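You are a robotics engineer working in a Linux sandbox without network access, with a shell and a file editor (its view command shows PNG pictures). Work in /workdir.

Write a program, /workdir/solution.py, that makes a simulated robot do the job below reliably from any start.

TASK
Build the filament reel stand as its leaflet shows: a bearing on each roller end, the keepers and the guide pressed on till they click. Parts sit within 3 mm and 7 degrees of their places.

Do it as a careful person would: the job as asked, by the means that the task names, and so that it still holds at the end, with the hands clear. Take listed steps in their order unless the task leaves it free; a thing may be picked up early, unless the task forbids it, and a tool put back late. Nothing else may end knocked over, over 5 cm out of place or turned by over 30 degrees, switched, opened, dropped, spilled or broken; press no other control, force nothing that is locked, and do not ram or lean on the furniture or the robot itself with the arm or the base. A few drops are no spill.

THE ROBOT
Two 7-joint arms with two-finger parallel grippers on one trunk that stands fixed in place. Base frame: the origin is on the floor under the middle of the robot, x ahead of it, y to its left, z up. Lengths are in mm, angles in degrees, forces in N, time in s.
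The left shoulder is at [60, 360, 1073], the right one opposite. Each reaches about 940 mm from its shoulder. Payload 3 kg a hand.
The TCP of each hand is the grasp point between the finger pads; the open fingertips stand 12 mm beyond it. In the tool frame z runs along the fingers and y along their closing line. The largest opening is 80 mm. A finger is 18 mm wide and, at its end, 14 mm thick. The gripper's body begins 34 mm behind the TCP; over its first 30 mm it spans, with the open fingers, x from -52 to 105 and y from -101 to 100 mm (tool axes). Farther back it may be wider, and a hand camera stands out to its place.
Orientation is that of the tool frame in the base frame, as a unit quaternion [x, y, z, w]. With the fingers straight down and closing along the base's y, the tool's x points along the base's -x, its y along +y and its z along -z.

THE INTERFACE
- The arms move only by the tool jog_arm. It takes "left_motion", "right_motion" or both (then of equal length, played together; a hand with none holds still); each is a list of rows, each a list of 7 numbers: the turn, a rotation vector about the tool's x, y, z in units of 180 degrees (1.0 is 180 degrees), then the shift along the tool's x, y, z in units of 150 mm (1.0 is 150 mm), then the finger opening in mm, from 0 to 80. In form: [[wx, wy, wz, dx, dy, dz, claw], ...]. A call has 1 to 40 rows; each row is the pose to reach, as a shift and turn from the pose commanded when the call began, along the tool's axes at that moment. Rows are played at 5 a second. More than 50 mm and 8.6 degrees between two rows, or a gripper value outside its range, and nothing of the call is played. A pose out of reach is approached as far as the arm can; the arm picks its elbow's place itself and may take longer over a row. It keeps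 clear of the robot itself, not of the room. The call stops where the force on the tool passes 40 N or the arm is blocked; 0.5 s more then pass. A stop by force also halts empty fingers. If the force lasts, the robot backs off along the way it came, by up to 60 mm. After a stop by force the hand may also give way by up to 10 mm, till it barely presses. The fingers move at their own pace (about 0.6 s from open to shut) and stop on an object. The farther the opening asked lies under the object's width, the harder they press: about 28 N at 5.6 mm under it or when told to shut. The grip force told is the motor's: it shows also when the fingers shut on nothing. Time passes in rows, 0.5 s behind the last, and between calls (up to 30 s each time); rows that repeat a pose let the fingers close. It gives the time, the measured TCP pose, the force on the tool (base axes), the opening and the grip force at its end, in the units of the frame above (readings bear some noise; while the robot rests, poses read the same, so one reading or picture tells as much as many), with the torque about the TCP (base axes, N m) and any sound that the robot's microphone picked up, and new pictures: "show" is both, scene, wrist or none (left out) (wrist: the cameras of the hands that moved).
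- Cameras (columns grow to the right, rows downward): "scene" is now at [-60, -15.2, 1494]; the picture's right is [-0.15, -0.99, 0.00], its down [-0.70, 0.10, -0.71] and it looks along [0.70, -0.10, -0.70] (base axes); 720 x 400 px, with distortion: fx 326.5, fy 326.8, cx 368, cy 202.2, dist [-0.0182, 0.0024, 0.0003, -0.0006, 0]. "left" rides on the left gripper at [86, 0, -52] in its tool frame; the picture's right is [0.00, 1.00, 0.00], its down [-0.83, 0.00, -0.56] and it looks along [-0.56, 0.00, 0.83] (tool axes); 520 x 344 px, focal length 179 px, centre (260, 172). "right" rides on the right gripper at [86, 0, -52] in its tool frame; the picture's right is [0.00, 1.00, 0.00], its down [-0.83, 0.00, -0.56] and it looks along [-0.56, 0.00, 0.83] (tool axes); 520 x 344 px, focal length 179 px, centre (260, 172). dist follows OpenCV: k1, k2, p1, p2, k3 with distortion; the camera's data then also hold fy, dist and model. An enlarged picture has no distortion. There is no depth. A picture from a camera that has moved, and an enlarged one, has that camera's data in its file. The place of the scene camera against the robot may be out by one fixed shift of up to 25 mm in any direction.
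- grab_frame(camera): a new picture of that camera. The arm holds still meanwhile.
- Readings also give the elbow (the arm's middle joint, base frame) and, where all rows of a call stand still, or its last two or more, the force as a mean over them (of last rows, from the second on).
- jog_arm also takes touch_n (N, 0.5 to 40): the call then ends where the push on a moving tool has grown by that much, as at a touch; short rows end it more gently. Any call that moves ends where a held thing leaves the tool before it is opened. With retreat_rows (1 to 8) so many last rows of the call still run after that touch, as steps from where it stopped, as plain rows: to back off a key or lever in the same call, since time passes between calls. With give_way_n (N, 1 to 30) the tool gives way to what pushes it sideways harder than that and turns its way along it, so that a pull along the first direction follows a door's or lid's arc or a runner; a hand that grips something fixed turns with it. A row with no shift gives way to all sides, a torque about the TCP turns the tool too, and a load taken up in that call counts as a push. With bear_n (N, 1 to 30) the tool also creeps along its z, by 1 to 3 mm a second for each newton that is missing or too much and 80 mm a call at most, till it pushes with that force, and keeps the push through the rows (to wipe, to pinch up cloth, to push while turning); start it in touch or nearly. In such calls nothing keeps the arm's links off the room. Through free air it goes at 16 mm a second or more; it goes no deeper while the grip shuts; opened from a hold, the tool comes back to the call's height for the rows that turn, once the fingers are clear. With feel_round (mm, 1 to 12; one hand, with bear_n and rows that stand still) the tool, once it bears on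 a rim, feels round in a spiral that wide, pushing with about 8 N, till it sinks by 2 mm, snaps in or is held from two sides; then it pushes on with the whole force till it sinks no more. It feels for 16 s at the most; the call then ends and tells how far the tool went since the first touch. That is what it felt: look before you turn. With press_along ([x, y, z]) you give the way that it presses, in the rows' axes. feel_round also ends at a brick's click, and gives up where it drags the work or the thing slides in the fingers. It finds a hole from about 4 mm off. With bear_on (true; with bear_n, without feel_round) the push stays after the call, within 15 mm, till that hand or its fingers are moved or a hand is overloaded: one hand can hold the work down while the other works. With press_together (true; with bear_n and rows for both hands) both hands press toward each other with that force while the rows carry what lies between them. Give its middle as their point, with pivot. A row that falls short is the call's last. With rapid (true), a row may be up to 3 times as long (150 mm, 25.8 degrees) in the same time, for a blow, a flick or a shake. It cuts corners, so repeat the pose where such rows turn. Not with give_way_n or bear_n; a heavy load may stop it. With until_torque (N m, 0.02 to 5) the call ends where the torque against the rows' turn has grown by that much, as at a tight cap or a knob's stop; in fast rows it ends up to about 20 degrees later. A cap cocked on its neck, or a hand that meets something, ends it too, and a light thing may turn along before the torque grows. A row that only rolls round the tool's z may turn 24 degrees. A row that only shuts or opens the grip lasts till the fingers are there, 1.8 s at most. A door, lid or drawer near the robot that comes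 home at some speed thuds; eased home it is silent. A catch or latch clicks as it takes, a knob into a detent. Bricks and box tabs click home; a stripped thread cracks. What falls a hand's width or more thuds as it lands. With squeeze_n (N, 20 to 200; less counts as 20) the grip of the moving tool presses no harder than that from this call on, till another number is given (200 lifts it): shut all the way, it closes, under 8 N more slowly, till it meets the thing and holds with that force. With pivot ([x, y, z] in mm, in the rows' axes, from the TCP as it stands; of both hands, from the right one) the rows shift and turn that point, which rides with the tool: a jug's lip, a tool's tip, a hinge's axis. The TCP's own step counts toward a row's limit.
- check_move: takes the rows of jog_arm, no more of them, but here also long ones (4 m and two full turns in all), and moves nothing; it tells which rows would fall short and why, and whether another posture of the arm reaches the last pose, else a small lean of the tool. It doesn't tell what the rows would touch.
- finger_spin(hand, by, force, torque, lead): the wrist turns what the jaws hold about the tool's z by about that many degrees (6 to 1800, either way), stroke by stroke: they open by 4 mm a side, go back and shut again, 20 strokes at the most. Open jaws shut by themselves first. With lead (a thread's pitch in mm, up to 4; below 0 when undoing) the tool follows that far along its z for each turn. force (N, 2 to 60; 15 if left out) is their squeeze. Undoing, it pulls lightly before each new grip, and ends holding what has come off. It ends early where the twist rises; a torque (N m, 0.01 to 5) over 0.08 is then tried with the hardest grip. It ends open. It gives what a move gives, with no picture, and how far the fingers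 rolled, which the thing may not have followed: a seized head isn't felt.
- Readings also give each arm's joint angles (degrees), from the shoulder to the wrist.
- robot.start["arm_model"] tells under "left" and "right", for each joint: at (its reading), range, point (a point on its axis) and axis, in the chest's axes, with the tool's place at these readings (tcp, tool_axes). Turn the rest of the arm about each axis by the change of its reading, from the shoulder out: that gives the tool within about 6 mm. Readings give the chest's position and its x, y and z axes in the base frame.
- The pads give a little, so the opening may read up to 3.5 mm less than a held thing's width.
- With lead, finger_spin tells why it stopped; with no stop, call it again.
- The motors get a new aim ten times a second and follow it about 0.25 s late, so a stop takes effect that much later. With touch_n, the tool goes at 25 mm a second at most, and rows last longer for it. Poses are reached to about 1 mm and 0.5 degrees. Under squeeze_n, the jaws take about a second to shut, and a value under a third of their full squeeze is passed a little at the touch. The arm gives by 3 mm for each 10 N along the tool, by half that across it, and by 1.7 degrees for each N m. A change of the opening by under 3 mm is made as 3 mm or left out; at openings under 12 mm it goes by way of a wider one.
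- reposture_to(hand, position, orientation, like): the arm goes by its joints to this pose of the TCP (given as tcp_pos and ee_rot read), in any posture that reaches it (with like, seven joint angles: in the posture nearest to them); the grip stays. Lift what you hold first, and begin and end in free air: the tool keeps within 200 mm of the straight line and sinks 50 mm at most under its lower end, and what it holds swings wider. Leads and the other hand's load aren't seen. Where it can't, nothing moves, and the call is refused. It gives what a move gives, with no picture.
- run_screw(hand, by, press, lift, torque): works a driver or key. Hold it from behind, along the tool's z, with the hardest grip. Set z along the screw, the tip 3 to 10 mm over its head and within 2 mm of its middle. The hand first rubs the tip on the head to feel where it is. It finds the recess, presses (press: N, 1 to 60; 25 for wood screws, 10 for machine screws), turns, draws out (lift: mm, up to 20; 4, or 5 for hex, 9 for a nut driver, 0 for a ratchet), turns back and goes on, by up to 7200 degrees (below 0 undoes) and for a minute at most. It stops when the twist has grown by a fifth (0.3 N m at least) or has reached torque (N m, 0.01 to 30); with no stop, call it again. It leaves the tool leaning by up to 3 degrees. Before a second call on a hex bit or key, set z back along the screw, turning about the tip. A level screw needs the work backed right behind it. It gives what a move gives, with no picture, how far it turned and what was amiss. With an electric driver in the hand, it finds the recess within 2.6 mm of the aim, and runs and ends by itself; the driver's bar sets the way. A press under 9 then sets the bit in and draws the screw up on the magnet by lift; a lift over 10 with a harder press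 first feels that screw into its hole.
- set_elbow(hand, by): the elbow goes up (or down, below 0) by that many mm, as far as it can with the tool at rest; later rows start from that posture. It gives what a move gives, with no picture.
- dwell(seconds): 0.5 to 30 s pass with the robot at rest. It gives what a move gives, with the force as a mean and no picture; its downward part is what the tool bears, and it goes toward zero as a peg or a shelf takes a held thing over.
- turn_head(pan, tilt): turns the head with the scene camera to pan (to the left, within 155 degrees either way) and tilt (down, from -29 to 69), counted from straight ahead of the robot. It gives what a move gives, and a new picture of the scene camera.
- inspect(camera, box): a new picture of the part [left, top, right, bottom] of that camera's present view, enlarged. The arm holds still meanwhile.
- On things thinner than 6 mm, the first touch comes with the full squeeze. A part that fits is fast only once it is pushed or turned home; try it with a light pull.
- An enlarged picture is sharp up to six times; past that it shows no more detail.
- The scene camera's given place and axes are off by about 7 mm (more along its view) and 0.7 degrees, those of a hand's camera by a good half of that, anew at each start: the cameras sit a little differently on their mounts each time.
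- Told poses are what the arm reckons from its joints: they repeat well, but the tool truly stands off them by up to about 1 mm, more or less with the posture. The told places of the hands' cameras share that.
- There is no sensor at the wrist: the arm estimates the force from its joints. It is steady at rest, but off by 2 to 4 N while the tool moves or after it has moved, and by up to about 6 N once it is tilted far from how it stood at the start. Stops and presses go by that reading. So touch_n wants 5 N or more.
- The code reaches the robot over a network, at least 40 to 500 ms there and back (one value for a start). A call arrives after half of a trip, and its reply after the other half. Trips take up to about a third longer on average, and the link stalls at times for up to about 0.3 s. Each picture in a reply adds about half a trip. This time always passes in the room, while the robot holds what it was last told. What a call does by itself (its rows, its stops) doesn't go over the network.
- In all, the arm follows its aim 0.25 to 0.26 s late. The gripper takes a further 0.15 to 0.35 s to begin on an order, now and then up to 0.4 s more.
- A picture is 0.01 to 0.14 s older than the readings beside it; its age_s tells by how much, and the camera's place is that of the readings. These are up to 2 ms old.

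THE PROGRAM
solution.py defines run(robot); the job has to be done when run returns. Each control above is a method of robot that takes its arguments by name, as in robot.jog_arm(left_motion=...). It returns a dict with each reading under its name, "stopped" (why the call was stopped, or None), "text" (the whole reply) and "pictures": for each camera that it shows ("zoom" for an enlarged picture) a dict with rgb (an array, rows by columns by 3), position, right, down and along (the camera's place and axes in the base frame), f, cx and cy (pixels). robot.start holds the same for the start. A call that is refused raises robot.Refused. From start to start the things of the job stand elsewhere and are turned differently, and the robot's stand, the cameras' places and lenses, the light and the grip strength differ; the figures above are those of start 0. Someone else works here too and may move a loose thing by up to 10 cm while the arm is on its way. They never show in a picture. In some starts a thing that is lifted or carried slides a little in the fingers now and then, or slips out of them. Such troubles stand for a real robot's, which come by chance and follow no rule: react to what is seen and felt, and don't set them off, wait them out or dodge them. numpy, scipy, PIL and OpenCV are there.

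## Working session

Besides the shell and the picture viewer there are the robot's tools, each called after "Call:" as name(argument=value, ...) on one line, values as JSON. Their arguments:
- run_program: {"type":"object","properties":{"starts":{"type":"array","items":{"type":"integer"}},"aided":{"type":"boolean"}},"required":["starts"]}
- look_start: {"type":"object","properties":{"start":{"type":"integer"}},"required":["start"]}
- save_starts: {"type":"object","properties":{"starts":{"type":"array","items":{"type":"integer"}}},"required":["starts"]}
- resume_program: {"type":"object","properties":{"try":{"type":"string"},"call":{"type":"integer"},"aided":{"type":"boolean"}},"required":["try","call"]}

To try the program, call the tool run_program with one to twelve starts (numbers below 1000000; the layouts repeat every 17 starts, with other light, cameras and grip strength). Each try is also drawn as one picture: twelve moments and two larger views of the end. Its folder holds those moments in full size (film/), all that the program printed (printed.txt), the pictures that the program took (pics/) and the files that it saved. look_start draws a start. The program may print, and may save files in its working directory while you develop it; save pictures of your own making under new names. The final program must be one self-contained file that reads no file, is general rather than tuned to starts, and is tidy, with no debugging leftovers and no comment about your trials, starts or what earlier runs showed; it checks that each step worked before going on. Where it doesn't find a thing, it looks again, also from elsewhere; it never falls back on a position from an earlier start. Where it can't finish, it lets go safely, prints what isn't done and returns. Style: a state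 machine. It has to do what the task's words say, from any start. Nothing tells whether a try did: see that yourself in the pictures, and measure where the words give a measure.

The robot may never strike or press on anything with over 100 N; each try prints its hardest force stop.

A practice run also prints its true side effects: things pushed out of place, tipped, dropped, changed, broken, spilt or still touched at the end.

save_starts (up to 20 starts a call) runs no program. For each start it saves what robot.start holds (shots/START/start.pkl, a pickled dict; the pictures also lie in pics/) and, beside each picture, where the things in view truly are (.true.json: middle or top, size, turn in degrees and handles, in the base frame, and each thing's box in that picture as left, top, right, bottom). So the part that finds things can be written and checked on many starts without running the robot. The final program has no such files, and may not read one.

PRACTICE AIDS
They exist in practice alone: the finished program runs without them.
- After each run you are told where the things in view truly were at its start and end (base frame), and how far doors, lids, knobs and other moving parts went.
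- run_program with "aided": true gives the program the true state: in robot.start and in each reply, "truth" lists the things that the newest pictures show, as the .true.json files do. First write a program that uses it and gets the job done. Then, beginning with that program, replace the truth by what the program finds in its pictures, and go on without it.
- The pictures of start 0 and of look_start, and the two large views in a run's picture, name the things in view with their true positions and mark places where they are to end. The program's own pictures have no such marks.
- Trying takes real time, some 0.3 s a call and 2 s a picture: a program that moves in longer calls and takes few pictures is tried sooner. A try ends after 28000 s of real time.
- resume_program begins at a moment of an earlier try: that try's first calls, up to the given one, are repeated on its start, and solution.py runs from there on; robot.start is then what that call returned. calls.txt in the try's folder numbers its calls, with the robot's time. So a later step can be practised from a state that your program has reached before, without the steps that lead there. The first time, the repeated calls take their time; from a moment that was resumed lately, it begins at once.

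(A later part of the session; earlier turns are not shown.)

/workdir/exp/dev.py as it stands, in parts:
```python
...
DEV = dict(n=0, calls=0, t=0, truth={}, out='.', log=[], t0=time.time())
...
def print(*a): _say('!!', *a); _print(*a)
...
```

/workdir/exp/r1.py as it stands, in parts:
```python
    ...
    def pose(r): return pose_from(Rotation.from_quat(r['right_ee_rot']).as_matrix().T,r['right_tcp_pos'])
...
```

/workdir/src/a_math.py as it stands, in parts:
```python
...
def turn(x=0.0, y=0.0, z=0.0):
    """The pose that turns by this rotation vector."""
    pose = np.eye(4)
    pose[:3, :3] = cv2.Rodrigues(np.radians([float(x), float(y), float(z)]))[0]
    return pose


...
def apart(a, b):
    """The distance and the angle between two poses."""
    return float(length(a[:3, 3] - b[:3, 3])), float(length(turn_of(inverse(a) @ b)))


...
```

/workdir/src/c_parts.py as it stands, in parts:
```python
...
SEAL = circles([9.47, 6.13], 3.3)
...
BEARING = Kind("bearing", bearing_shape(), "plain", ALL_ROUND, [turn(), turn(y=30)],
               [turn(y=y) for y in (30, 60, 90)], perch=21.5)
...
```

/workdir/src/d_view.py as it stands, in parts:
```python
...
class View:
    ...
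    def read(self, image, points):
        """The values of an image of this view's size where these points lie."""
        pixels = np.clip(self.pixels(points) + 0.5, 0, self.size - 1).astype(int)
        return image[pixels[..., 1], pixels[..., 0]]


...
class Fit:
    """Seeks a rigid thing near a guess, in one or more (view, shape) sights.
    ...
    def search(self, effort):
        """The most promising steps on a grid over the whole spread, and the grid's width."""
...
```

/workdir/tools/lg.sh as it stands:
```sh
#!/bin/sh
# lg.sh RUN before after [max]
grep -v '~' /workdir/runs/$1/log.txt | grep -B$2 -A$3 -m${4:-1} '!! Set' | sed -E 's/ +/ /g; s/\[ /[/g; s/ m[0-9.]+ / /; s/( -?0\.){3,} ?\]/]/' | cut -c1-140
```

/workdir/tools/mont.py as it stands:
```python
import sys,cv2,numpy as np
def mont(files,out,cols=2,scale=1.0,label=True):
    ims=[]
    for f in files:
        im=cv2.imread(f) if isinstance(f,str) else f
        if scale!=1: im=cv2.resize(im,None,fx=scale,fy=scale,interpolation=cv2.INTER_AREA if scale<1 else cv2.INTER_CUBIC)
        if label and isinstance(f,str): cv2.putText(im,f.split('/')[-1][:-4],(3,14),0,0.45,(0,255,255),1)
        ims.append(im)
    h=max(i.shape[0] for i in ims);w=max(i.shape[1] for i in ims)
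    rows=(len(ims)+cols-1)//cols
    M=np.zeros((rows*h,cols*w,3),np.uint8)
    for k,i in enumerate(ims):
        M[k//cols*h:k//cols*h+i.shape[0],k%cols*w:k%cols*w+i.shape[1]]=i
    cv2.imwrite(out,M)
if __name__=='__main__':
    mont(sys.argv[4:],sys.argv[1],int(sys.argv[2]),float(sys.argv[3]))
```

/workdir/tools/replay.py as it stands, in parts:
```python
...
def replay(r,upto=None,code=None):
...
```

Call:
run_program(starts=[145,146,148,149,150])

```text
start 145: the program ran to its end; ended at 702 s after 382 calls; force stops 0; side effects: none; picture: runs/049_start145/film.png
truly, at the start (base frame, mm): reel stand base middle [649.0, -91.0, 751.0], turned -89.0 degrees; side cheek middle [750.0, -59.0, 764.0], turned -86.0 degrees; side cheek middle [738.0, -256.0, 764.0], turned -6.0 degrees; reel roller middle [812.0, 161.0, 770.0], turned -91.0 degrees; black-sealed bearing middle [645.0, 160.0, 761.0], turned -91.0 degrees; black-sealed bearing middle [644.0, 96.0, 761.0], turned -91.0 degrees; reel roller middle [811.0, 91.0, 770.0], turned -91.0 degrees; black-sealed bearing middle [700.0, 159.0, 761.0], turned -91.0 degrees; black-sealed bearing middle [699.0, 95.0, 761.0], turned -91.0 degrees; guide post middle [554.0, -118.0, 767.0], turned -154.0 degrees; bearing keeper middle [665.0, -325.0, 761.0], turned 7.0 degrees; bearing keeper middle [671.0, -372.0, 761.0], turned 7.0 degrees; filament guide middle [797.0, -196.0, 754.0], turned -74.0 degrees; roller parts board middle [749.0, 127.0, 752.0], turned -91.0 degrees; keeper board middle [668.0, -350.0, 750.0], turned -83.0 degrees; sun gear middle [827.0, 408.0, 780.0], turned -90.0 degrees
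truly, at the end (base frame, mm): reel stand base middle [683.0, -78.0, 751.0], turned -179.0 degrees; side cheek middle [701.0, -125.0, 772.0], turned -179.0 degrees; side cheek middle [699.0, -29.0, 771.0], turned 1.0 degrees; reel roller middle [645.0, -80.0, 774.0], turned 1.0 degrees; black-sealed bearing middle [754.0, -26.0, 773.0], turned 1.0 degrees; black-sealed bearing middle [756.0, -127.0, 773.0], turned -179.0 degrees; reel roller middle [755.0, -77.0, 774.0], turned -179.0 degrees; black-sealed bearing middle [644.0, -28.0, 773.0], turned -179.0 degrees; black-sealed bearing middle [646.0, -129.0, 773.0], turned -178.0 degrees; guide post middle [554.0, -118.0, 767.0], turned -154.0 degrees; bearing keeper middle [665.0, -325.0, 761.0], turned 7.0 degrees; bearing keeper middle [671.0, -372.0, 761.0], turned 7.0 degrees; filament guide middle [797.0, -196.0, 754.0], turned -74.0 degrees
Setback: the bearing is not where it seemed to be
Setback: the bearing is not where it seemed to be
Setback: the bearing is not where it seemed to be
Setback: the bearing is not where it seemed to be
Not done, still to be fitted: 2 x keeper, 1 x post, 1 x guide
real 879s cpu 59s

start 146: the program ran to its end; ended at 605 s after 348 calls; force stops 0; side effects: none; picture: runs/049_start146/film.png
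truly, at the start (base frame, mm): reel stand base middle [679.0, -118.0, 751.0], turned 27.0 degrees; side cheek middle [841.0, -89.0, 764.0], turned -96.0 degrees; side cheek middle [704.0, -260.0, 764.0], turned -7.0 degrees; reel roller middle [765.0, 190.0, 770.0], turned -86.0 degrees; black-sealed bearing middle [599.0, 175.0, 761.0], turned -86.0 degrees; black-sealed bearing middle [603.0, 111.0, 761.0], turned -86.0 degrees; reel roller middle [770.0, 121.0, 770.0], turned -86.0 degrees; black-sealed bearing middle [654.0, 179.0, 761.0], turned -86.0 degrees; black-sealed bearing middle [658.0, 115.0, 761.0], turned -86.0 degrees; guide post middle [798.0, -323.0, 767.0], turned -151.0 degrees; bearing keeper middle [678.0, -317.0, 761.0], turned 6.0 degrees; bearing keeper middle [683.0, -365.0, 761.0], turned 6.0 degrees; filament guide middle [858.0, -239.0, 754.0], turned 143.0 degrees; keeper board middle [681.0, -343.0, 750.0], turned -84.0 degrees; roller parts board middle [706.0, 151.0, 752.0], turned -86.0 degrees; sun gear middle [827.0, 408.0, 780.0], turned -90.0 degrees
truly, at the end (base frame, mm): reel stand base middle [693.0, -77.0, 751.0], turned 0.0 degrees; side cheek middle [676.0, -29.0, 772.0], turned 0.0 degrees; side cheek middle [676.0, -125.0, 771.0], turned 180.0 degrees; reel roller middle [731.0, -76.0, 774.0], turned 180.0 degrees; black-sealed bearing middle [621.0, -26.0, 773.0], turned -2.0 degrees; black-sealed bearing middle [731.0, -127.0, 773.0], turned -180.0 degrees; reel roller middle [621.0, -76.0, 774.0], turned 0.0 degrees; black-sealed bearing middle [621.0, -128.0, 773.0], turned -180.0 degrees; black-sealed bearing middle [731.0, -26.0, 774.0], turned 1.0 degrees; guide post middle [798.0, -323.0, 767.0],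 turned -151.0 degrees; bearing keeper middle [678.0, -317.0, 761.0], turned 6.0 degrees; bearing keeper middle [683.0, -365.0, 761.0], turned 6.0 degrees; filament guide middle [858.0, -239.0, 754.0], turned 143.0 degrees
Setback: the bearing left the left hand
Setback: the bearing left the right hand
Not done, still to be fitted: 2 x keeper, 1 x post, 1 x guide
real 799s cpu 38s

start 148: the program ran to its end; ended at 424 s after 272 calls; force stops 0; side effects: none; picture: runs/049_start148/film.png
truly, at the start (base frame, mm): reel stand base middle [720.0, -125.0, 751.0], turned -84.0 degrees; side cheek middle [829.0, -61.0, 764.0], turned -101.0 degrees; side cheek middle [628.0, -283.0, 764.0], turned -6.0 degrees; reel roller middle [768.0, 182.0, 770.0], turned -86.0 degrees; black-sealed bearing middle [602.0, 166.0, 761.0], turned -86.0 degrees; black-sealed bearing middle [607.0, 102.0, 761.0], turned -86.0 degrees; reel roller middle [774.0, 112.0, 770.0], turned -86.0 degrees; black-sealed bearing middle [657.0, 170.0, 761.0], turned -86.0 degrees; black-sealed bearing middle [662.0, 107.0, 761.0], turned -86.0 degrees; guide post middle [609.0, -190.0, 767.0], turned -127.0 degrees; bearing keeper middle [677.0, -344.0, 761.0], turned -10.0 degrees; bearing keeper middle [669.0, -391.0, 761.0], turned -10.0 degrees; filament guide middle [801.0, -295.0, 754.0], turned 133.0 degrees; keeper board middle [673.0, -369.0, 750.0], turned -100.0 degrees; roller parts board middle [709.0, 142.0, 752.0], turned -86.0 degrees
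truly, at the end (base frame, mm): reel stand base middle [660.0, -77.0, 751.0], turned -179.0 degrees; side cheek middle [677.0, -125.0, 771.0], turned -179.0 degrees; side cheek middle [676.0, -29.0, 772.0], turned 1.0 degrees; reel roller middle [621.0, -77.0, 774.0], turned -179.0 degrees; black-sealed bearing middle [622.0, -129.0, 773.0], turned -179.0 degrees; black-sealed bearing middle [731.0, -25.0, 774.0], turned 1.0 degrees; reel roller middle [731.0, -75.0, 774.0], turned 1.0 degrees; black-sealed bearing middle [621.0, -27.0, 774.0], turned -178.0 degrees; black-sealed bearing middle [732.0, -127.0, 773.0], turned -179.0 degrees; guide post middle [609.0, -190.0, 767.0], turned -127.0 degrees; bearing keeper middle [677.0, -344.0, 761.0], turned -10.0 degrees; bearing keeper middle [669.0, -391.0, 761.0], turned -10.0 degrees; filament guide middle [801.0, -295.0, 754.0], turned 133.0 degrees
Not done, still to be fitted: 2 x keeper, 1 x post, 1 x guide
real 602s cpu 31s

start 149: the program ran to its end; ended at 563 s after 311 calls; force stops 0; side effects: none; picture: runs/049_start149/film.png
truly, at the start (base frame, mm): reel stand base middle [690.0, -86.0, 751.0], turned 166.0 degrees; side cheek middle [860.0, -68.0, 764.0], turned -90.0 degrees; side cheek middle [739.0, -229.0, 764.0], turned -16.0 degrees; reel roller middle [777.0, 186.0, 770.0], turned -79.0 degrees; black-sealed bearing middle [614.0, 151.0, 761.0], turned -79.0 degrees; black-sealed bearing middle [626.0, 88.0, 761.0], turned -79.0 degrees; reel roller middle [791.0, 117.0, 770.0], turned -79.0 degrees; black-sealed bearing middle [668.0, 161.0, 761.0], turned -79.0 degrees; black-sealed bearing middle [680.0, 99.0, 761.0], turned -79.0 degrees; guide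 post middle [623.0, -226.0, 767.0], turned 170.0 degrees; bearing keeper middle [666.0, -356.0, 761.0], turned -26.0 degrees; bearing keeper middle [645.0, -399.0, 761.0], turned -26.0 degrees; filament guide middle [884.0, -361.0, 754.0], turned -144.0 degrees; keeper board middle [655.0, -379.0, 750.0], turned -116.0 degrees; roller parts board middle [723.0, 139.0, 752.0], turned -79.0 degrees
truly, at the end (base frame, mm): reel stand base middle [660.0, -64.0, 751.0], turned -165.0 degrees; side cheek middle [664.0, -14.0, 771.0], turned 15.0 degrees; side cheek middle [688.0, -107.0, 772.0], turned -165.0 degrees; reel roller middle [730.0, -47.0, 774.0], turned -165.0 degrees; black-sealed bearing middle [636.0, -124.0, 773.0], turned -165.0 degrees; black-sealed bearing middle [610.0, -25.0, 773.0], turned 14.0 degrees; reel roller middle [623.0, -75.0, 774.0], turned -165.0 degrees; black-sealed bearing middle [717.0, 3.0, 773.0], turned -166.0 degrees; black-sealed bearing middle [742.0, -96.0, 773.0], turned -166.0 degrees; guide post middle [623.0, -226.0, 767.0], turned 170.0 degrees; bearing keeper middle [666.0, -356.0, 761.0], turned -26.0 degrees; bearing keeper middle [645.0, -399.0, 761.0], turned -26.0 degrees; filament guide middle [884.0, -361.0, 754.0], turned -144.0 degrees
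Setback: the bearing is not where it seemed to be
Not done, still to be fitted: 2 x keeper, 1 x post, 1 x guide
real 709s cpu 30s

start 150: the program ran to its end; ended at 520 s after 359 calls; force stops 0; side effects: none; picture: runs/049_start150/film.png
truly, at the start (base frame, mm): reel stand base middle [680.0, -112.0, 751.0], turned 107.0 degrees; side cheek middle [832.0, -81.0, 764.0], turned -85.0 degrees; side cheek middle [695.0, -263.0, 764.0], turned 0.0 degrees; reel roller middle [790.0, 181.0, 770.0], turned -98.0 degrees; black-sealed bearing middle [624.0, 202.0, 761.0], turned -98.0 degrees; black-sealed bearing middle [615.0, 139.0, 761.0], turned -98.0 degrees; reel roller middle [780.0, 112.0, 770.0], turned -98.0 degrees; black-sealed bearing middle [679.0, 194.0, 761.0], turned -98.0 degrees; black-sealed bearing middle [670.0, 131.0, 761.0], turned -98.0 degrees; guide post middle [902.0, -99.0, 767.0], turned 133.0 degrees; bearing keeper middle [814.0, -362.0, 761.0], turned -32.0 degrees; bearing keeper middle [789.0, -403.0, 761.0], turned -32.0 degrees; filament guide middle [804.0, -246.0, 754.0], turned -119.0 degrees; roller parts board middle [724.0, 155.0, 752.0], turned -98.0 degrees; sun gear middle [827.0, 408.0, 780.0], turned -90.0 degrees; red-sealed bearing middle [827.0, 474.0, 761.0], turned -90.0 degrees
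truly, at the end (base frame, mm): reel stand base middle [658.0, -133.0, 751.0], turned 179.0 degrees; side cheek middle [676.0, -85.0, 771.0], turned -1.0 degrees; side cheek middle [674.0, -182.0, 772.0], turned 179.0 degrees; reel roller middle [730.0, -135.0, 774.0], turned -1.0 degrees; black-sealed bearing middle [621.0, -81.0, 773.0], turned -1.0 degrees; black-sealed bearing middle [619.0, -183.0, 773.0], turned 179.0 degrees; reel roller middle [620.0, -134.0, 774.0], turned 179.0 degrees; black-sealed bearing middle [731.0, -84.0, 773.0], turned -1.0 degrees; black-sealed bearing middle [729.0, -185.0, 773.0], turned -179.0 degrees; guide post middle [902.0, -99.0, 767.0], turned 133.0 degrees; bearing keeper middle [814.0, -362.0, 761.0], turned -32.0 degrees; bearing keeper middle [789.0, -403.0, 761.0], turned -32.0 degrees; filament guide middle [804.0, -246.0, 754.0], turned -119.0 degrees
Setback: the bearing is not where it seemed to be
Setback: the bearing does not sit in its place
Not done, still to be fitted: 2 x keeper, 1 x post, 1 x guide
real 736s cpu 38s
```

```bash
cd /workdir; tools/lg.sh 049_start145 5 2 4; echo; echo 149; tools/lg.sh 049_start149 5 2; echo; echo 150; tools/lg.sh 049_start150 5 3 2; echo; echo 146; tools/lg.sh 049_start146 7 6 2
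```

```text
c107 == choose t183
c107 == take bearing right at[638. 97. 776.] lean60 cost5.1 seat[-55. -50.4 33.6] t183
c113 locate bearing #103 s0.55 at[643.5 94.4 761.5] d[-0.24 -1.29 0. -0. -0. 0.04]
c116 felt 0.79
c119 locate bearing #104 s0.44 at[644.1 94.6 761.5] d[0.63 0.13 0.01 -0. 0. 0.04]
!! Setback: the bearing is not where it seemed to be
c119 == recover t206
c124 == survey t215
--
c132 == choose t225
c132 == take bearing right at[641. 157. 776.] lean55 cost6.6 seat[-55. -50.4 33.6] t225
c136 locate bearing #116 s0.54 at[644.7 159.1 761.5] d[0.28 -0.54 0.01 0. -0. -0.33]
c139 felt 0.85
c142 locate bearing #117 s0.47 at[644.4 158.7 761.5] d[-0.24 -0.35 0. 0. 0. -0.86]
!! Setback: the bearing is not where it seemed to be
c142 == recover t244
c147 == survey t252
--
c156 == choose t265
c156 == take bearing left at[639. 157. 775.] lean60 cost6.1 seat[-55. -50.4 33.6] t265
c161 locate bearing #129 s0.65 at[644.2 161.6 760.8] d[0.18 1.9 0.01 0.01 -0. -1.1 ]
c164 felt 2.06
c167 locate bearing #130 s0.50 at[644.5 160.9 760.8] d[0.28 -0.67 0. 0.01 -0. 0.67]
!! Setback: the bearing is not where it seemed to be
c167 == recover t286
c172 == survey t294
--
c229 == choose t426
c229 == take bearing right at[697. 92. 776.] lean50 cost6.4 seat[55. 50.4 33.6] t426
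c235 locate bearing #156 s0.55 at[699.3 94.2 761.5] d[0.76 -0.78 -0. -0.01 0. -0.69]
c238 felt 0.93
c241 locate bearing #157 s0.47 at[699.4 94.2 761.5] d[0.05 0.01 -0. -0. -0. 0.37]
!! Setback: the bearing is not where it seemed to be
c241 == recover t448
c246 == survey t456

149
c193 == choose t349
c193 == take bearing left at[620. 86. 776.] lean60 cost7.0 seat[55. -50.4 33.6] t349
c200 locate bearing #128 s0.55 at[626.4 88.4 761.5] d[1.2 0.44 0.01 -0. -0. 1.4 ]
c203 felt 0.78
c206 locate bearing #129 s0.50 at[627. 87.9 761.5] d[0.55 -0.51 -0.03 -0. 0. 0.83]
!! Setback: the bearing is not where it seemed to be
c206 == recover t374
c211 == survey t381

150
c140 == choose t191
c140 == take bearing left at[612. 135. 776.] lean55 cost4.0 seat[55. 50.4 33.6] t191
c146 locate bearing #115 s0.57 at[615.3 137.6 761.5] d[-0.57 -0.36 0. -0. 0. 1.85]
c149 felt 0.76
c152 locate bearing #116 s0.49 at[615.5 137.6 761.5] d[0.14 0.01 -0.01 0. 0. 0.62]
!! Setback: the bearing is not where it seemed to be
c152 == recover t208
c157 == survey t214
c162 stand #117 s0.67 at[687.7 -127. 740. ] d[0.86 0.59 -0.02 -0.05 0.01 0.34]
--
c273 load bearing #162 s0.66 at[732.6 -80.8 773.8] d[-0.87 -0.02]
c273 pin #163 s0.89 at[732.3 -83.6 773.5] d[0.02 -0.11 0.07 -0. 0.01 -0. ]
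c273 miss 0.0 [0.31 0.29 2.78] [0.33 0.17 2.85]
c282 stand #164 s0.75 at[675.5 -133.7 740. ] d[-0.75 -0.35 -0.06 -0.08 0.05 0.27]
c282 sits bearing #165 s0.19 at[731.7 -84. 773.6] d[0.41 0.04 0.02 0.18 -0.01 0.06]
!! Setback: the bearing does not sit in its place
c282 == recover t401
c287 == survey t407
c292 stand #166 s0.68 at[675.5 -133.9 739.9] d[-0.61 -0.85 -0.07 0.01 0. 0.05]

146
c177 == take bearing left at[653. 183. 776.] lean55 cost4.3 seat[55. 50.4 33.6] t298
c184 locate bearing #127 s0.62 at[652.5 179.8 761.5] d[-0.72 0.69 -0.01 -0. -0. 0.2 ]
c187 felt 0.78
c190 locate bearing #128 s0.70 at[652.9 179.7 761.5] d[0.37 -0.06 -0.01 0.01 0. 0.97]
c192 closed 20.8
c193 == fit t326
c196 STOP stopped (left hand): the held thing left the tool; the commanded pose is now the measured one
!! Setback: the bearing left the left hand
c196 == recover t333
c201 == survey t340
c207 stand #129 s0.60 at[664.5 -124. 740. ] d[-1.43 1.69 0.01 -0.02 0. 0.1 ]
c212 spot bearing 1.78 0.84 [559.7 43.58 743.89] [-0.01 0. 1. ]
c212 == choose t358
c212 == take bearing left at[656. 110. 776.] lean60 cost5.0 seat[55. 50.4 33.6] t358
--
c265 locate bearing #153 s0.63 at[559.5 43.9 743.4] d[-0.19 0.29 -0.01 0. -0.01 -0.56]
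c268 felt 1.13
c271 locate bearing #154 s0.74 at[559.8 44. 743.3] d[0.31 0.09 -0.12 -0. -0.01 1.51]
c274 closed 20.2
c275 == fit t472
c277 heard: thud
c277 STOP stopped (right hand): the held thing left the tool; the commanded pose is now the measured one
!! Setback: the bearing left the right hand
c277 == recover t477
c282 == survey t484
c286 stand #155 s0.69 at[675.7 -77.8 740. ] d[0.09 -0.12 -0.01 0.05 0.01 0.12]
c290 spot bearing 1.79 0.86 [578.59 -79.77 746.98] [-0.42 0.12 0.9 ]
c290 == choose t493
c290 == take bearing right at[573. -80. 759.] lean6 cost3.8 to[670. -195. 743.] t493
```

```bash
cd /workdir; cat tools/ov.py; python tools/ov.py 049_start145 3 0.8 103 104 117 129 130 157; cp view/a.png view/b.png; python tools/ov.py 049_start150 3 0.8 115 116 165
```

```text
import sys
sys.path.insert(0,'/workdir/tools')
from mont import mont
import glob
d=sorted(glob.glob('/workdir/runs/'+sys.argv[1]+'*'))[0] if not sys.argv[1].startswith('/') else sys.argv[1]
mont([f'{d}/o{int(n):03d}.jpg' for n in sys.argv[4:]],'/workdir/view/a.png',int(sys.argv[2]),float(sys.argv[3]),False)
```

View /workdir/view/b.png

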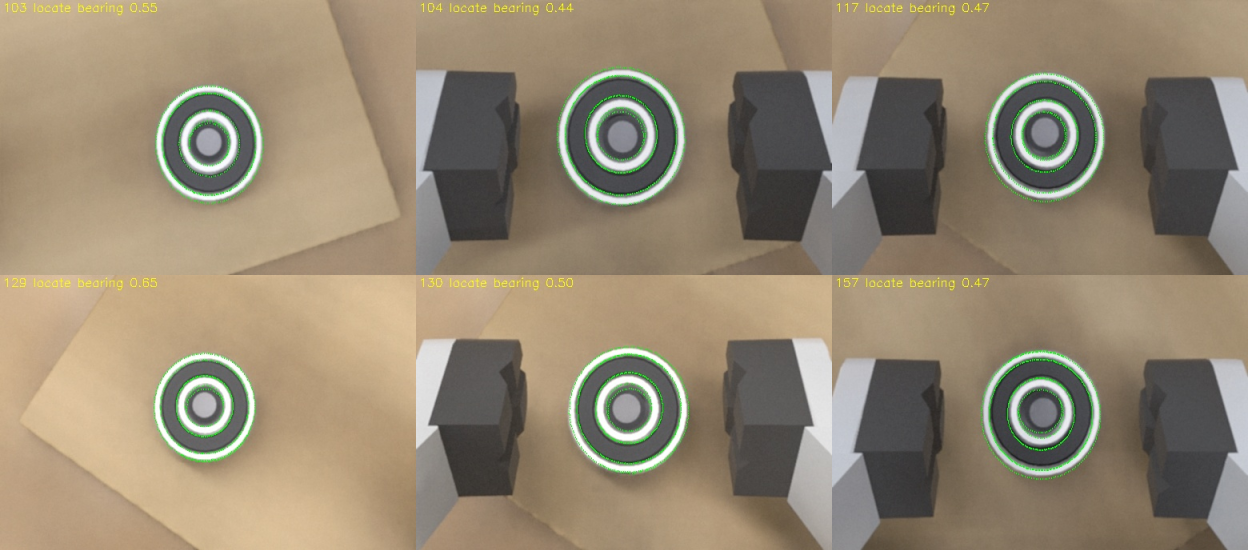

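View /workdir/view/a.png

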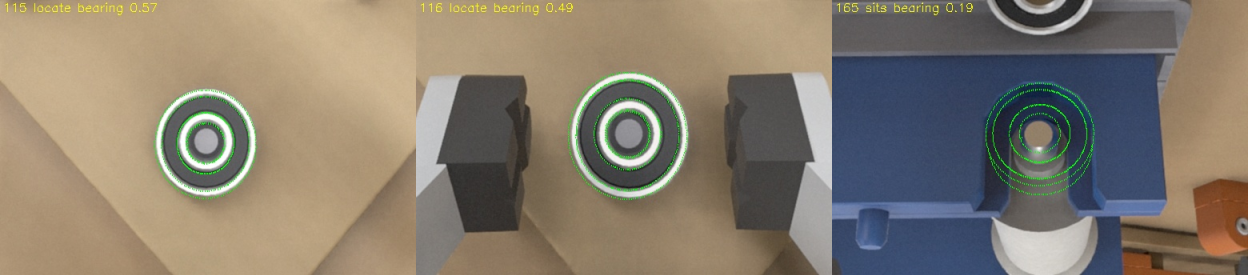

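```bash
cd /workdir; cat tools/mont.py; ls runs/048_start148/pics/*.png | tail -32 | xargs -n1 basename | tr '\n' ' '; echo;  ls runs/048_start146/pics/*.png | tail -80 | xargs -n1 basename | tr '\n' ' '; python - <<'E'
import sys,glob
sys.path.insert(0,'/workdir/tools')
from mont import mont
f=sorted(glob.glob('/workdir/runs/048_start148/pics/*.png'))
mont(f[-16:],'/workdir/view/a.png',4,0.62,True)
f=sorted(glob.glob('/workdir/runs/048_start146/pics/*.png'))
mont(f[-16:],'/workdir/view/b.png',4,0.62,True)
E
```

```text
import sys,cv2,numpy as np
def mont(files,out,cols=2,scale=1.0,label=True):
    ims=[]
    for f in files:
        im=cv2.imread(f) if isinstance(f,str) else f
        if scale!=1: im=cv2.resize(im,None,fx=scale,fy=scale,interpolation=cv2.INTER_AREA if scale<1 else cv2.INTER_CUBIC)
        if label and isinstance(f,str): cv2.putText(im,f.split('/')[-1][:-4],(3,14),0,0.45,(0,255,255),1)
        ims.append(im)
    h=max(i.shape[0] for i in ims);w=max(i.shape[1] for i in ims)
    rows=(len(ims)+cols-1)//cols
    M=np.zeros((rows*h,cols*w,3),np.uint8)
    for k,i in enumerate(ims):
        M[k//cols*h:k//cols*h+i.shape[0],k%cols*w:k%cols*w+i.shape[1]]=i
    cv2.imwrite(out,M)
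if __name__=='__main__':
    mont(sys.argv[4:],sys.argv[1],int(sys.argv[2]),float(sys.argv[3]))
248_zoom.png 250_zoom.png 252_zoom.png 262_zoom.png 268_zoom.png 278_zoom.png 283_zoom.png 290_zoom.png 303_zoom.png 304_zoom.png 306_zoom.png 308_zoom.png 310_zoom.png 312_zoom.png 314_zoom.png 316_zoom.png 319_zoom.png 321_zoom.png 325_zoom.png 335_zoom.png 342_zoom.png 343_zoom.png 346_zoom.png 348_zoom.png 352_zoom.png 353_zoom.png 355_zoom.png 357_zoom.png 362_zoom.png 363_zoom.png 365_zoom.png 367_zoom.png 
295_zoom.png 298_zoom.png 299_zoom.png 303_zoom.png 304_zoom.png 308_zoom.png 315_zoom.png 323_zoom.png 325_zoom.png 328_zoom.png 330_zoom.png 339_zoom.png 348_zoom.png 349_zoom.png 352_zoom.png 354_zoom.png 356_zoom.png 358_zoom.png 362_zoom.png 364_zoom.png 368_zoom.png 370_zoom.png 373_zoom.png 375_zoom.png 379_zoom.png 380_zoom.png 384_zoom.png 385_zoom.png 387_zoom.png 389_zoom.png 392_zoom.png 393_zoom.png 398_zoom.png 399_zoom.png 404_zoom.png 405_zoom.png 409_zoom.png 411_zoom.png 415_zoom.png 417_zoom.png 420_zoom.png 422_zoom.png 424_zoom.png 426_zoom.png 430_zoom.png 432_zoom.png 437_zoom.png 438_zoom.png 442_zoom.png 443_zoom.png 446_zoom.png 448_zoom.png 450_zoom.png 452_zoom.png 455_zoom.png 456_zoom.png 459_zoom.png 461_zoom.png 465_zoom.png 466_zoom.png 471_zoom.png 472_zoom.png 476_zoom.png 478_zoom.png 482_zoom.png 484_zoom.png 487_zoom.png 489_zoom.png 491_zoom.png 493_zoom.png 495_zoom.png 497_zoom.png 499_zoom.png 500_zoom.png 504_zoom.png 505_zoom.png 508_zoom.png 509_zoom.png 513_zoom.png 514_zoom.png 
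```

View /workdir/view/a.png

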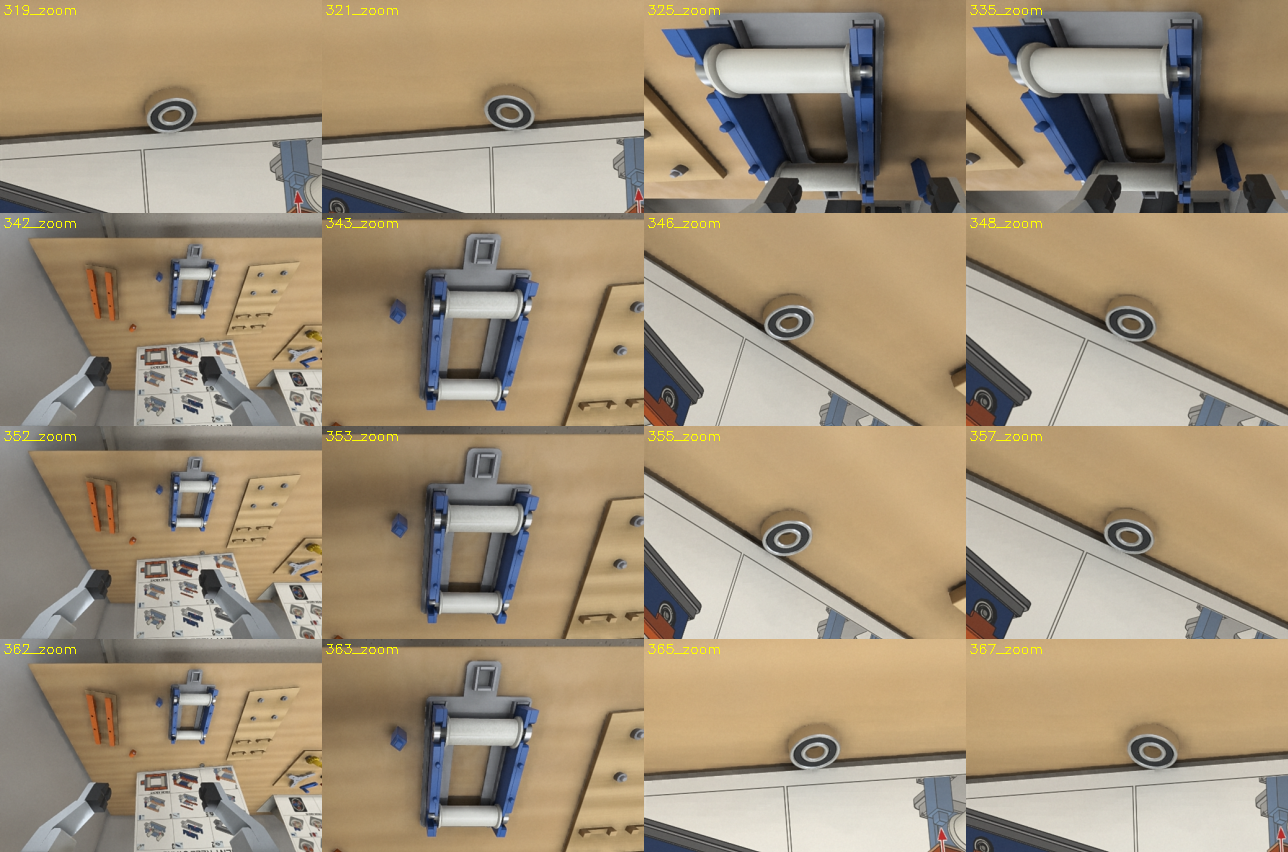

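View /workdir/view/b.png

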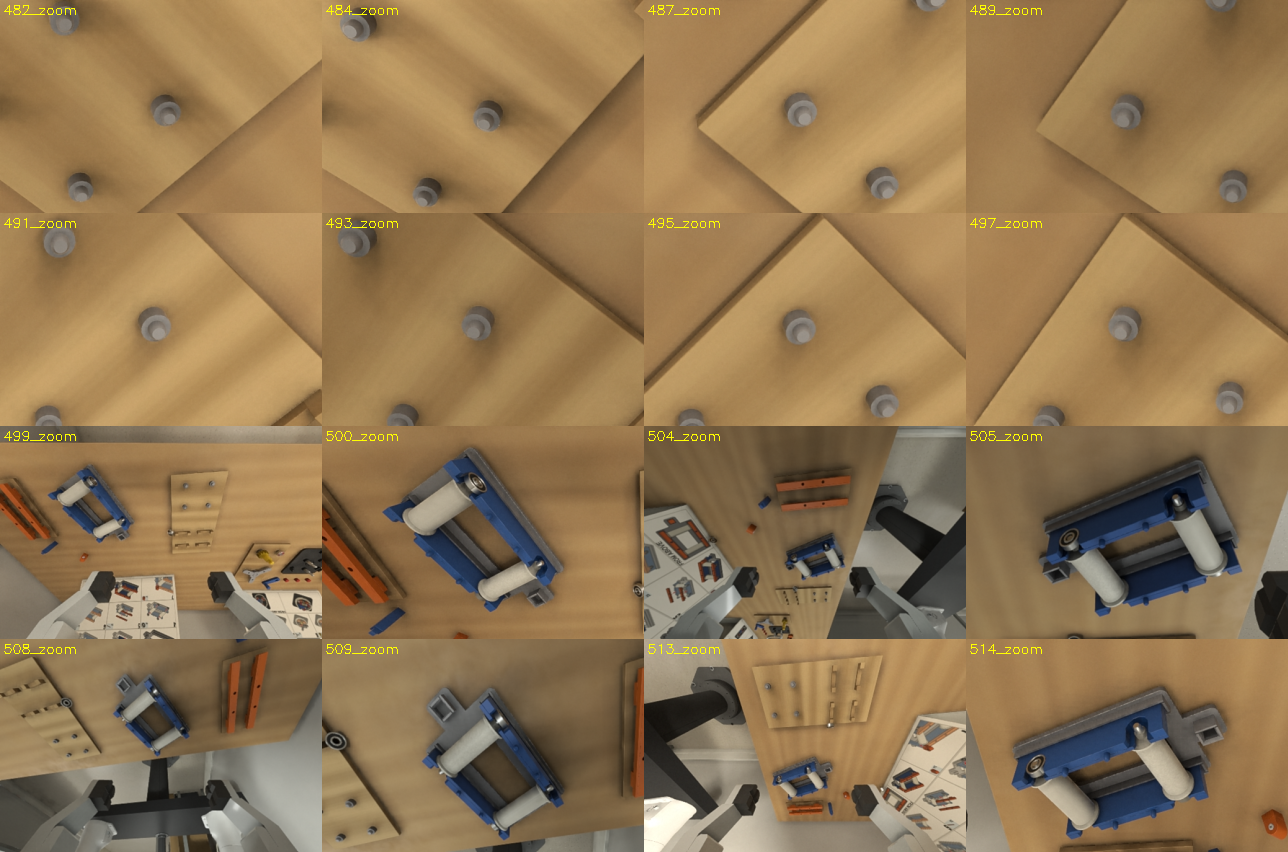

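```bash
cd /workdir; cat > tools/slips.py <<'E'
import pickle,glob,re,sys,numpy as np
from scipy.spatial.transform import Rotation as R
np.set_printoptions(precision=0,suppress=True)
for d in sorted(glob.glob('/workdir/runs/0*')):
    try: log=open(d+'/log.txt').read().splitlines()
    except Exception: continue
    tape=None
    for i,l in enumerate(log):
        m=re.match(r'!! Setback: the (\w+) left the (\w+) hand',l)
        if not m or (sys.argv[1:] and m[1] not in sys.argv): continue
        tape=tape or pickle.load(open(d+'/tape.pkl','rb'));side=m[2]
        c=int(re.match(r'c(\d+)',next(x for x in log[i+1:]+['c%d'%(len(tape)-1)] if x[0]=='c'))[1])
        c0=int(next(re.match(r'c(\d+)',x)[1] for x in log[i::-1] if ' closed ' in x))
        r=tape[c][2];r0=tape[c0][2]
        rot=R.from_quat(r[side+'_ee_rot'])*R.from_quat(r0[side+'_ee_rot']).inv()
        sp=next((x for x in log[i:] if re.match(r'c\d+ spot '+m[1]+r' 1\.[2-9]',x)),'')
        print(d[14:],m[1],side[0],tape[c][0][:4],f"dt{r['t']-r0['t']:.1f}",np.array(r0[side+'_tcp_pos']),np.array(r[side+'_tcp_pos']),'tilt%.0f'%np.degrees(np.arccos(rot.as_matrix()[2,2])),re.sub(r' +',' ',sp[sp.find('['):]))
E
python tools/slips.py
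```

```text
022_start32 cheek r jog_ dt1.4 [853. -59. 776.] [853. -60. 855.] tilt0 
025_start35 cheek r jog_ dt1.6 [ 634. -272.  775.] [ 634. -272.  851.] tilt0 
025_start35 bearing l jog_ dt3.0 [572. 115. 777.] [572. 115. 842.] tilt0 
025_start44 bearing l jog_ dt3.5 [653. 184. 778.] [653. 183. 877.] tilt0 
025_start44 bearing l jog_ dt2.8 [599. 179. 778.] [598. 179. 842.] tilt0 
025_start48 cheek r jog_ dt1.6 [ 695. -265.  775.] [ 695. -265.  841.] tilt0 
025_start48 bearing r repo dt5.7 [614. 133. 777.] [714.  32. 863.] tilt13 
027_start38 cheek r jog_ dt1.4 [ 754. -286.  774.] [ 754. -286.  854.] tilt0 
032_start11 bearing r jog_ dt4.0 [ 670. -221.  755.] [ 668. -221.  800.] tilt0 [ 671.14 -220.52 744.6 ] [-0.01 0.01 1. ]
032_start11 bearing r jog_ dt1.4 [ 669. -221.  755.] [ 669. -221.  835.] tilt0 [ 666.78 -220.23 743.45] [-0.02 0.01 1. ]
033_start103 cheek r jog_ dt1.4 [ 635. -272.  775.] [ 634. -272.  841.] tilt0 [ 634.07 -272.47 763.49] [0. 0. 1.]
033_start105 guide r repo dt4.2 [ 814. -522.  754.] [ 769. -401.  830.] tilt1 [ 811.32 -415.73 750.21] [-1. -0.03 0.03]
033_start107 bearing r repo dt6.4 [710. -13. 777.] [ 676. -182.  879.] tilt47 
038_start109 bearing r repo dt5.0 [582. 128. 777.] [598. 108. 881.] tilt20 [608.95 112.04 753.5 ] [-0.01 0.02 1. ]
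038_start109 keeper r jog_ dt1.6 [ 677. -326.  776.] [ 676. -326.  842.] tilt0 [ 676.74 -327.15 760.78] [-0. -0.02 1. ]
038_start113 bearing l repo dt5.9 [648. 193. 777.] [629. 162. 824.] tilt24 [595.61 157.73 743.74] [-0.01 0.01 1. ]
038_start113 keeper r repo dt3.4 [ 739. -315.  775.] [ 726. -279.  841.] tilt0 [ 727.46 -304.41 749.94] [-0.01 -0.24 0.97]
038_start114 bearing r jog_ dt3.1 [660. 102. 777.] [660. 102. 861.] tilt0 [662.1 106.52 762.16] [-0.02 -0. 1. ]
038_start116 cheek r jog_ dt1.8 [832. -80. 774.] [832. -80. 855.] tilt0 [904.2 -76.86 754.46] [ 0. -0.95 0.31]
038_start116 bearing l jog_ dt3.1 [667. 127. 778.] [667. 127. 877.] tilt0 [670.44 131.18 761.87] [-0.03 0. 1. ]
042_start120 bearing l repo dt4.5 [572. 115. 777.] [577.  73. 820.] tilt41 [604.61 37.68 742.96] [-0.03 0. 1. ]
042_start125 post r jog_ dt5.8 [ 696. -455.  780.] [593. -95. 861.] tilt0 [591.75 -96.28 774.6 ] [0. 0. 1.]
047_start133 post r jog_ dt15.0 [ 896. -105.  778.] [ 671. -256.  824.] tilt0 [ 663.67 -261.14 746.05] [-1. -0.01 0.01]
047_start135 post r jog_ dt1.8 [ 711. -268.  757.] [ 711. -267.  837.] tilt0 [ 674.69 -265.86 746.85] [-1. -0. 0.01]
047_start135 post r jog_ dt9.4 [ 726. -266.  757.] [661.  11. 858.] tilt90 [650.43 16.12 746.97] [-1. -0. -0.]
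049_start146 bearing l repo dt8.4 [654. 184. 777.] [677. -18. 842.] tilt89 [559.7 43.58 743.89] [-0.01 0. 1. ]
049_start146 bearing r repo dt5.9 [555.  46. 760.] [575. -68. 854.] tilt24 [578.59 -79.77 746.98] [-0.42 0.12 0.9 ]
```

```bash
cd /workdir; cat exp/lib.py | head -40; cat > /tmp/l.py <<'E'
import sys; sys.path.insert(0,'/workdir/tools')
from replay import *
import re
for run in sys.argv[1:]:
    G=replay(run); G.pop('print'); globals().update(G)
    out=[]
    for l in list(DEV['log']):
        m=re.search(r'locate bearing #(\d+)',l)
        if not m: continue
        f=DEV['keep'][int(m[1])];v=f.sights[0][0]
        g=f.guess if f.guess[2,2]>0 else f.guess@turn(x=180)
        a=Fit([(v,SEAL)],g,f.spread,f.frame,(),5000)
        b=Fit([(v,SEAL)],g,(3,3,1,.1,.1,.1),f.frame,(),5000)
        c=Fit([(v,BEARING.shape)],g,(3,3,1,.1,.1,.1),f.frame,(),5000)
        out.append(f'{f.merit:.2f}/{a.merit:.2f}/{b.merit:.2f}/{c.merit:.2f} d{apart(a.pose,f.pose)[0]:.2f} z{b.pose[2,3]-g[2,3]:.1f},{c.pose[2,3]-g[2,3]:.1f}')
    print(run,' | '.join(out))
E
python /tmp/l.py 049_start145 049_start150 & python /tmp/l.py 049_start149 049_start146; wait
```

```text
import sys,pickle,glob,time,json
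for f in sorted(glob.glob('/workdir/src/*.py')): exec(compile(open(f).read(),f,'exec'))
sys.path.insert(0,'/workdir/tools')
from mont import mont
np.set_printoptions(precision=2,suppress=True,linewidth=200)
def campose(p): return pose_from([p['right'],p['down'],p['along']],p['position'])
def canvas(view,sc=1.0,g=0.75):
    im=cv2.resize(cv2.cvtColor(view.rgb,cv2.COLOR_RGB2BGR),None,fx=sc,fy=sc,interpolation=cv2.INTER_CUBIC)
    return (255*(im/255.)**g).astype(np.uint8)
def dots(im,uv,sc=1.0,col=(0,255,0)):
    for u in (uv+0.5)*sc-0.5:
        x,y=int(round(u[0])),int(round(u[1]))
        if 0<=x<im.shape[1] and 0<=y<im.shape[0]: im[y,x]=col
    return im
def over(view,shape,pose,sc=1.0,im=None,col=(0,255,0),covers=()):
    if im is None: im=canvas(view,sc)
    o=Outline(view,shape,pose,covers,2000)
    return dots(im,o.drawn(pose)[0],sc,col)
def label(im,t): cv2.putText(im,t,(3,14),0,0.45,(0,255,255),1);return im
from layouts import things as layout_things
def true_pose(t):
    n=t['name'];c=t['centre'];Y=turn(z=t['yaw'])
    if n=='reel stand base': return BASE,shift(c[0],c[1],TABLE)@Y@shift(-17.5)
    if n=='side cheek': return CHEEK,shift(c[0],c[1],c[2]-23.5 if c[2]>766 else TABLE)@Y
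    if n=='reel roller': return ROLLER,shift(*c)@Y@turn(z=90)@turn(y=90)
    if n=='black-sealed bearing': return BEARING,shift(c[0],c[1],761.5)
    if n=='bearing keeper': return KEEPER,shift(c[0],c[1],c[2]-.5)@Y@shift(0,-1.5)
    if n=='guide post': return POST,shift(c[0],c[1],c[2]-27)@Y
    if n=='filament guide': return GUIDE,shift(c[0],c[1],c[2]-14)@Y
    if n=='roller parts board': return ROLLER_BOARD,shift(c[0],c[1],TABLE)@Y@turn(z=90)
    if n=='keeper board': return KEEPER_BOARD,shift(c[0],c[1],TABLE)@Y@turn(z=90)
    return None,None
from replay import replay,folder
def note(*a): pass
<function run at 0x7ff1f610dbc0> 0.52/0.62/0.68/0.50 d0.19 z-2.1,-1.0 | 0.65/0.71/0.76/0.66 d0.04 z0.7,0.4 | 0.67/0.76/0.78/0.68 d0.03 z-2.0,-0.1 | 0.72/0.82/0.84/0.81 d0.05 z0.4,-2.8 | 0.55/0.60/0.67/0.55 d0.68 z-2.1,0.6 | 0.50/0.62/0.74/0.53 d0.07 z3.1,-1.4 | 0.61/0.69/0.76/0.64 d0.63 z-2.3,-1.0 | 0.70/0.80/0.82/0.68 d0.03 z2.7,-0.1 | 0.54/0.63/0.69/0.56 d0.31 z-1.7,1.2 | 0.53/0.65/0.72/0.57 d0.84 z-1.4,-1.4
<function run at 0x7ff1f3b64e00> 0.60/0.66/0.77/0.61 d0.09 z-2.4,-0.3 | 0.70/0.80/0.82/0.69 d0.55 z2.3,-0.2 | 0.58/0.68/0.75/0.60 d1.01 z-1.6,-1.3 | 0.63/0.77/0.81/0.64 d0.62 z-1.1,-0.9 | 0.62/0.73/0.78/0.64 d0.34 z-2.2,-0.4 | 0.70/0.80/0.79/0.90 d0.55 z0.1,-3.1 | 0.57/0.58/0.72/0.57 d0.80 z-2.6,0.1 | 0.71/0.82/0.81/0.72 d0.03 z-0.0,-0.4 | 0.63/0.74/0.79/0.59 d0.95 z-1.3,-1.2 | 0.74/0.80/0.81/0.83 d0.59 z-0.5,-1.4 | 0.66/0.76/0.75/0.76 d0.60 z1.1,-2.3 | 0.56/0.70/0.74/0.57 d0.51 z-1.6,-0.8 | 0.62/0.80/0.82/0.63 d0.97 z-0.8,-1.0
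<function run at 0x7ff750309bc0> 0.54/0.56/0.61/0.54 d0.75 z-1.6,0.0 | 0.44/0.50/0.65/0.48 d0.38 z-2.1,-2.0 | 0.54/0.55/0.60/0.54 d0.39 z-1.4,0.5 | 0.47/0.50/0.62/0.49 d0.26 z2.1,-1.7 | 0.65/0.62/0.63/0.64 d0.09 z-1.4,0.2 | 0.50/0.61/0.68/0.54 d0.29 z-1.4,-1.5 | 0.61/0.60/0.64/0.61 d0.19 z-1.5,0.1 | 0.52/0.62/0.73/0.56 d0.35 z2.8,-1.3 | 0.55/0.56/0.60/0.54 d0.10 z1.5,-0.1 | 0.47/0.54/0.72/0.55 d0.33 z-2.3,-1.9 | 0.49/0.56/0.64/0.47 d0.89 z-2.2,-0.6 | 0.47/0.51/0.59/0.47 d0.48 z-1.8,-0.4 | 0.53/0.55/0.59/0.53 d0.74 z-1.0,0.7 | 0.53/0.57/0.69/0.55 d0.04 z-1.9,-1.6 | 0.51/0.55/0.62/0.51 d0.33 z-1.7,0.8 | 0.56/0.63/0.69/0.56 d0.03 z-2.0,0.1 | 0.59/0.60/0.64/0.58 d0.05 z-1.5,0.4 | 0.53/0.63/0.72/0.57 d0.26 z3.0,-1.4
<function run at 0x7ff74c0a6e80> 0.52/0.58/0.65/0.52 d0.64 z-1.8,-0.4 | 0.56/0.63/0.75/0.58 d0.03 z-2.1,-2.0 | 0.57/0.61/0.67/0.56 d0.21 z-1.7,0.6 | 0.49/0.61/0.71/0.55 d0.99 z-2.2,-1.7 | 0.56/0.67/0.72/0.57 d0.09 z-1.4,-0.8 | 0.56/0.71/0.74/0.59 d0.10 z-1.1,-1.1 | 0.50/0.61/0.71/0.51 d0.36 z-2.2,-1.1 | 0.66/0.75/0.76/0.66 d0.02 z2.6,-0.3 | 0.54/0.60/0.69/0.56 d0.18 z-1.8,-1.3 | 0.61/0.68/0.75/0.62 d0.04 z3.2,0.4 | 0.80/0.89/0.93/0.79 d0.06 z-1.5,-0.7 | 0.53/0.60/0.65/0.54 d0.25 z-1.7,-0.3 | 0.52/0.57/0.70/0.54 d0.32 z2.7,-1.8
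```

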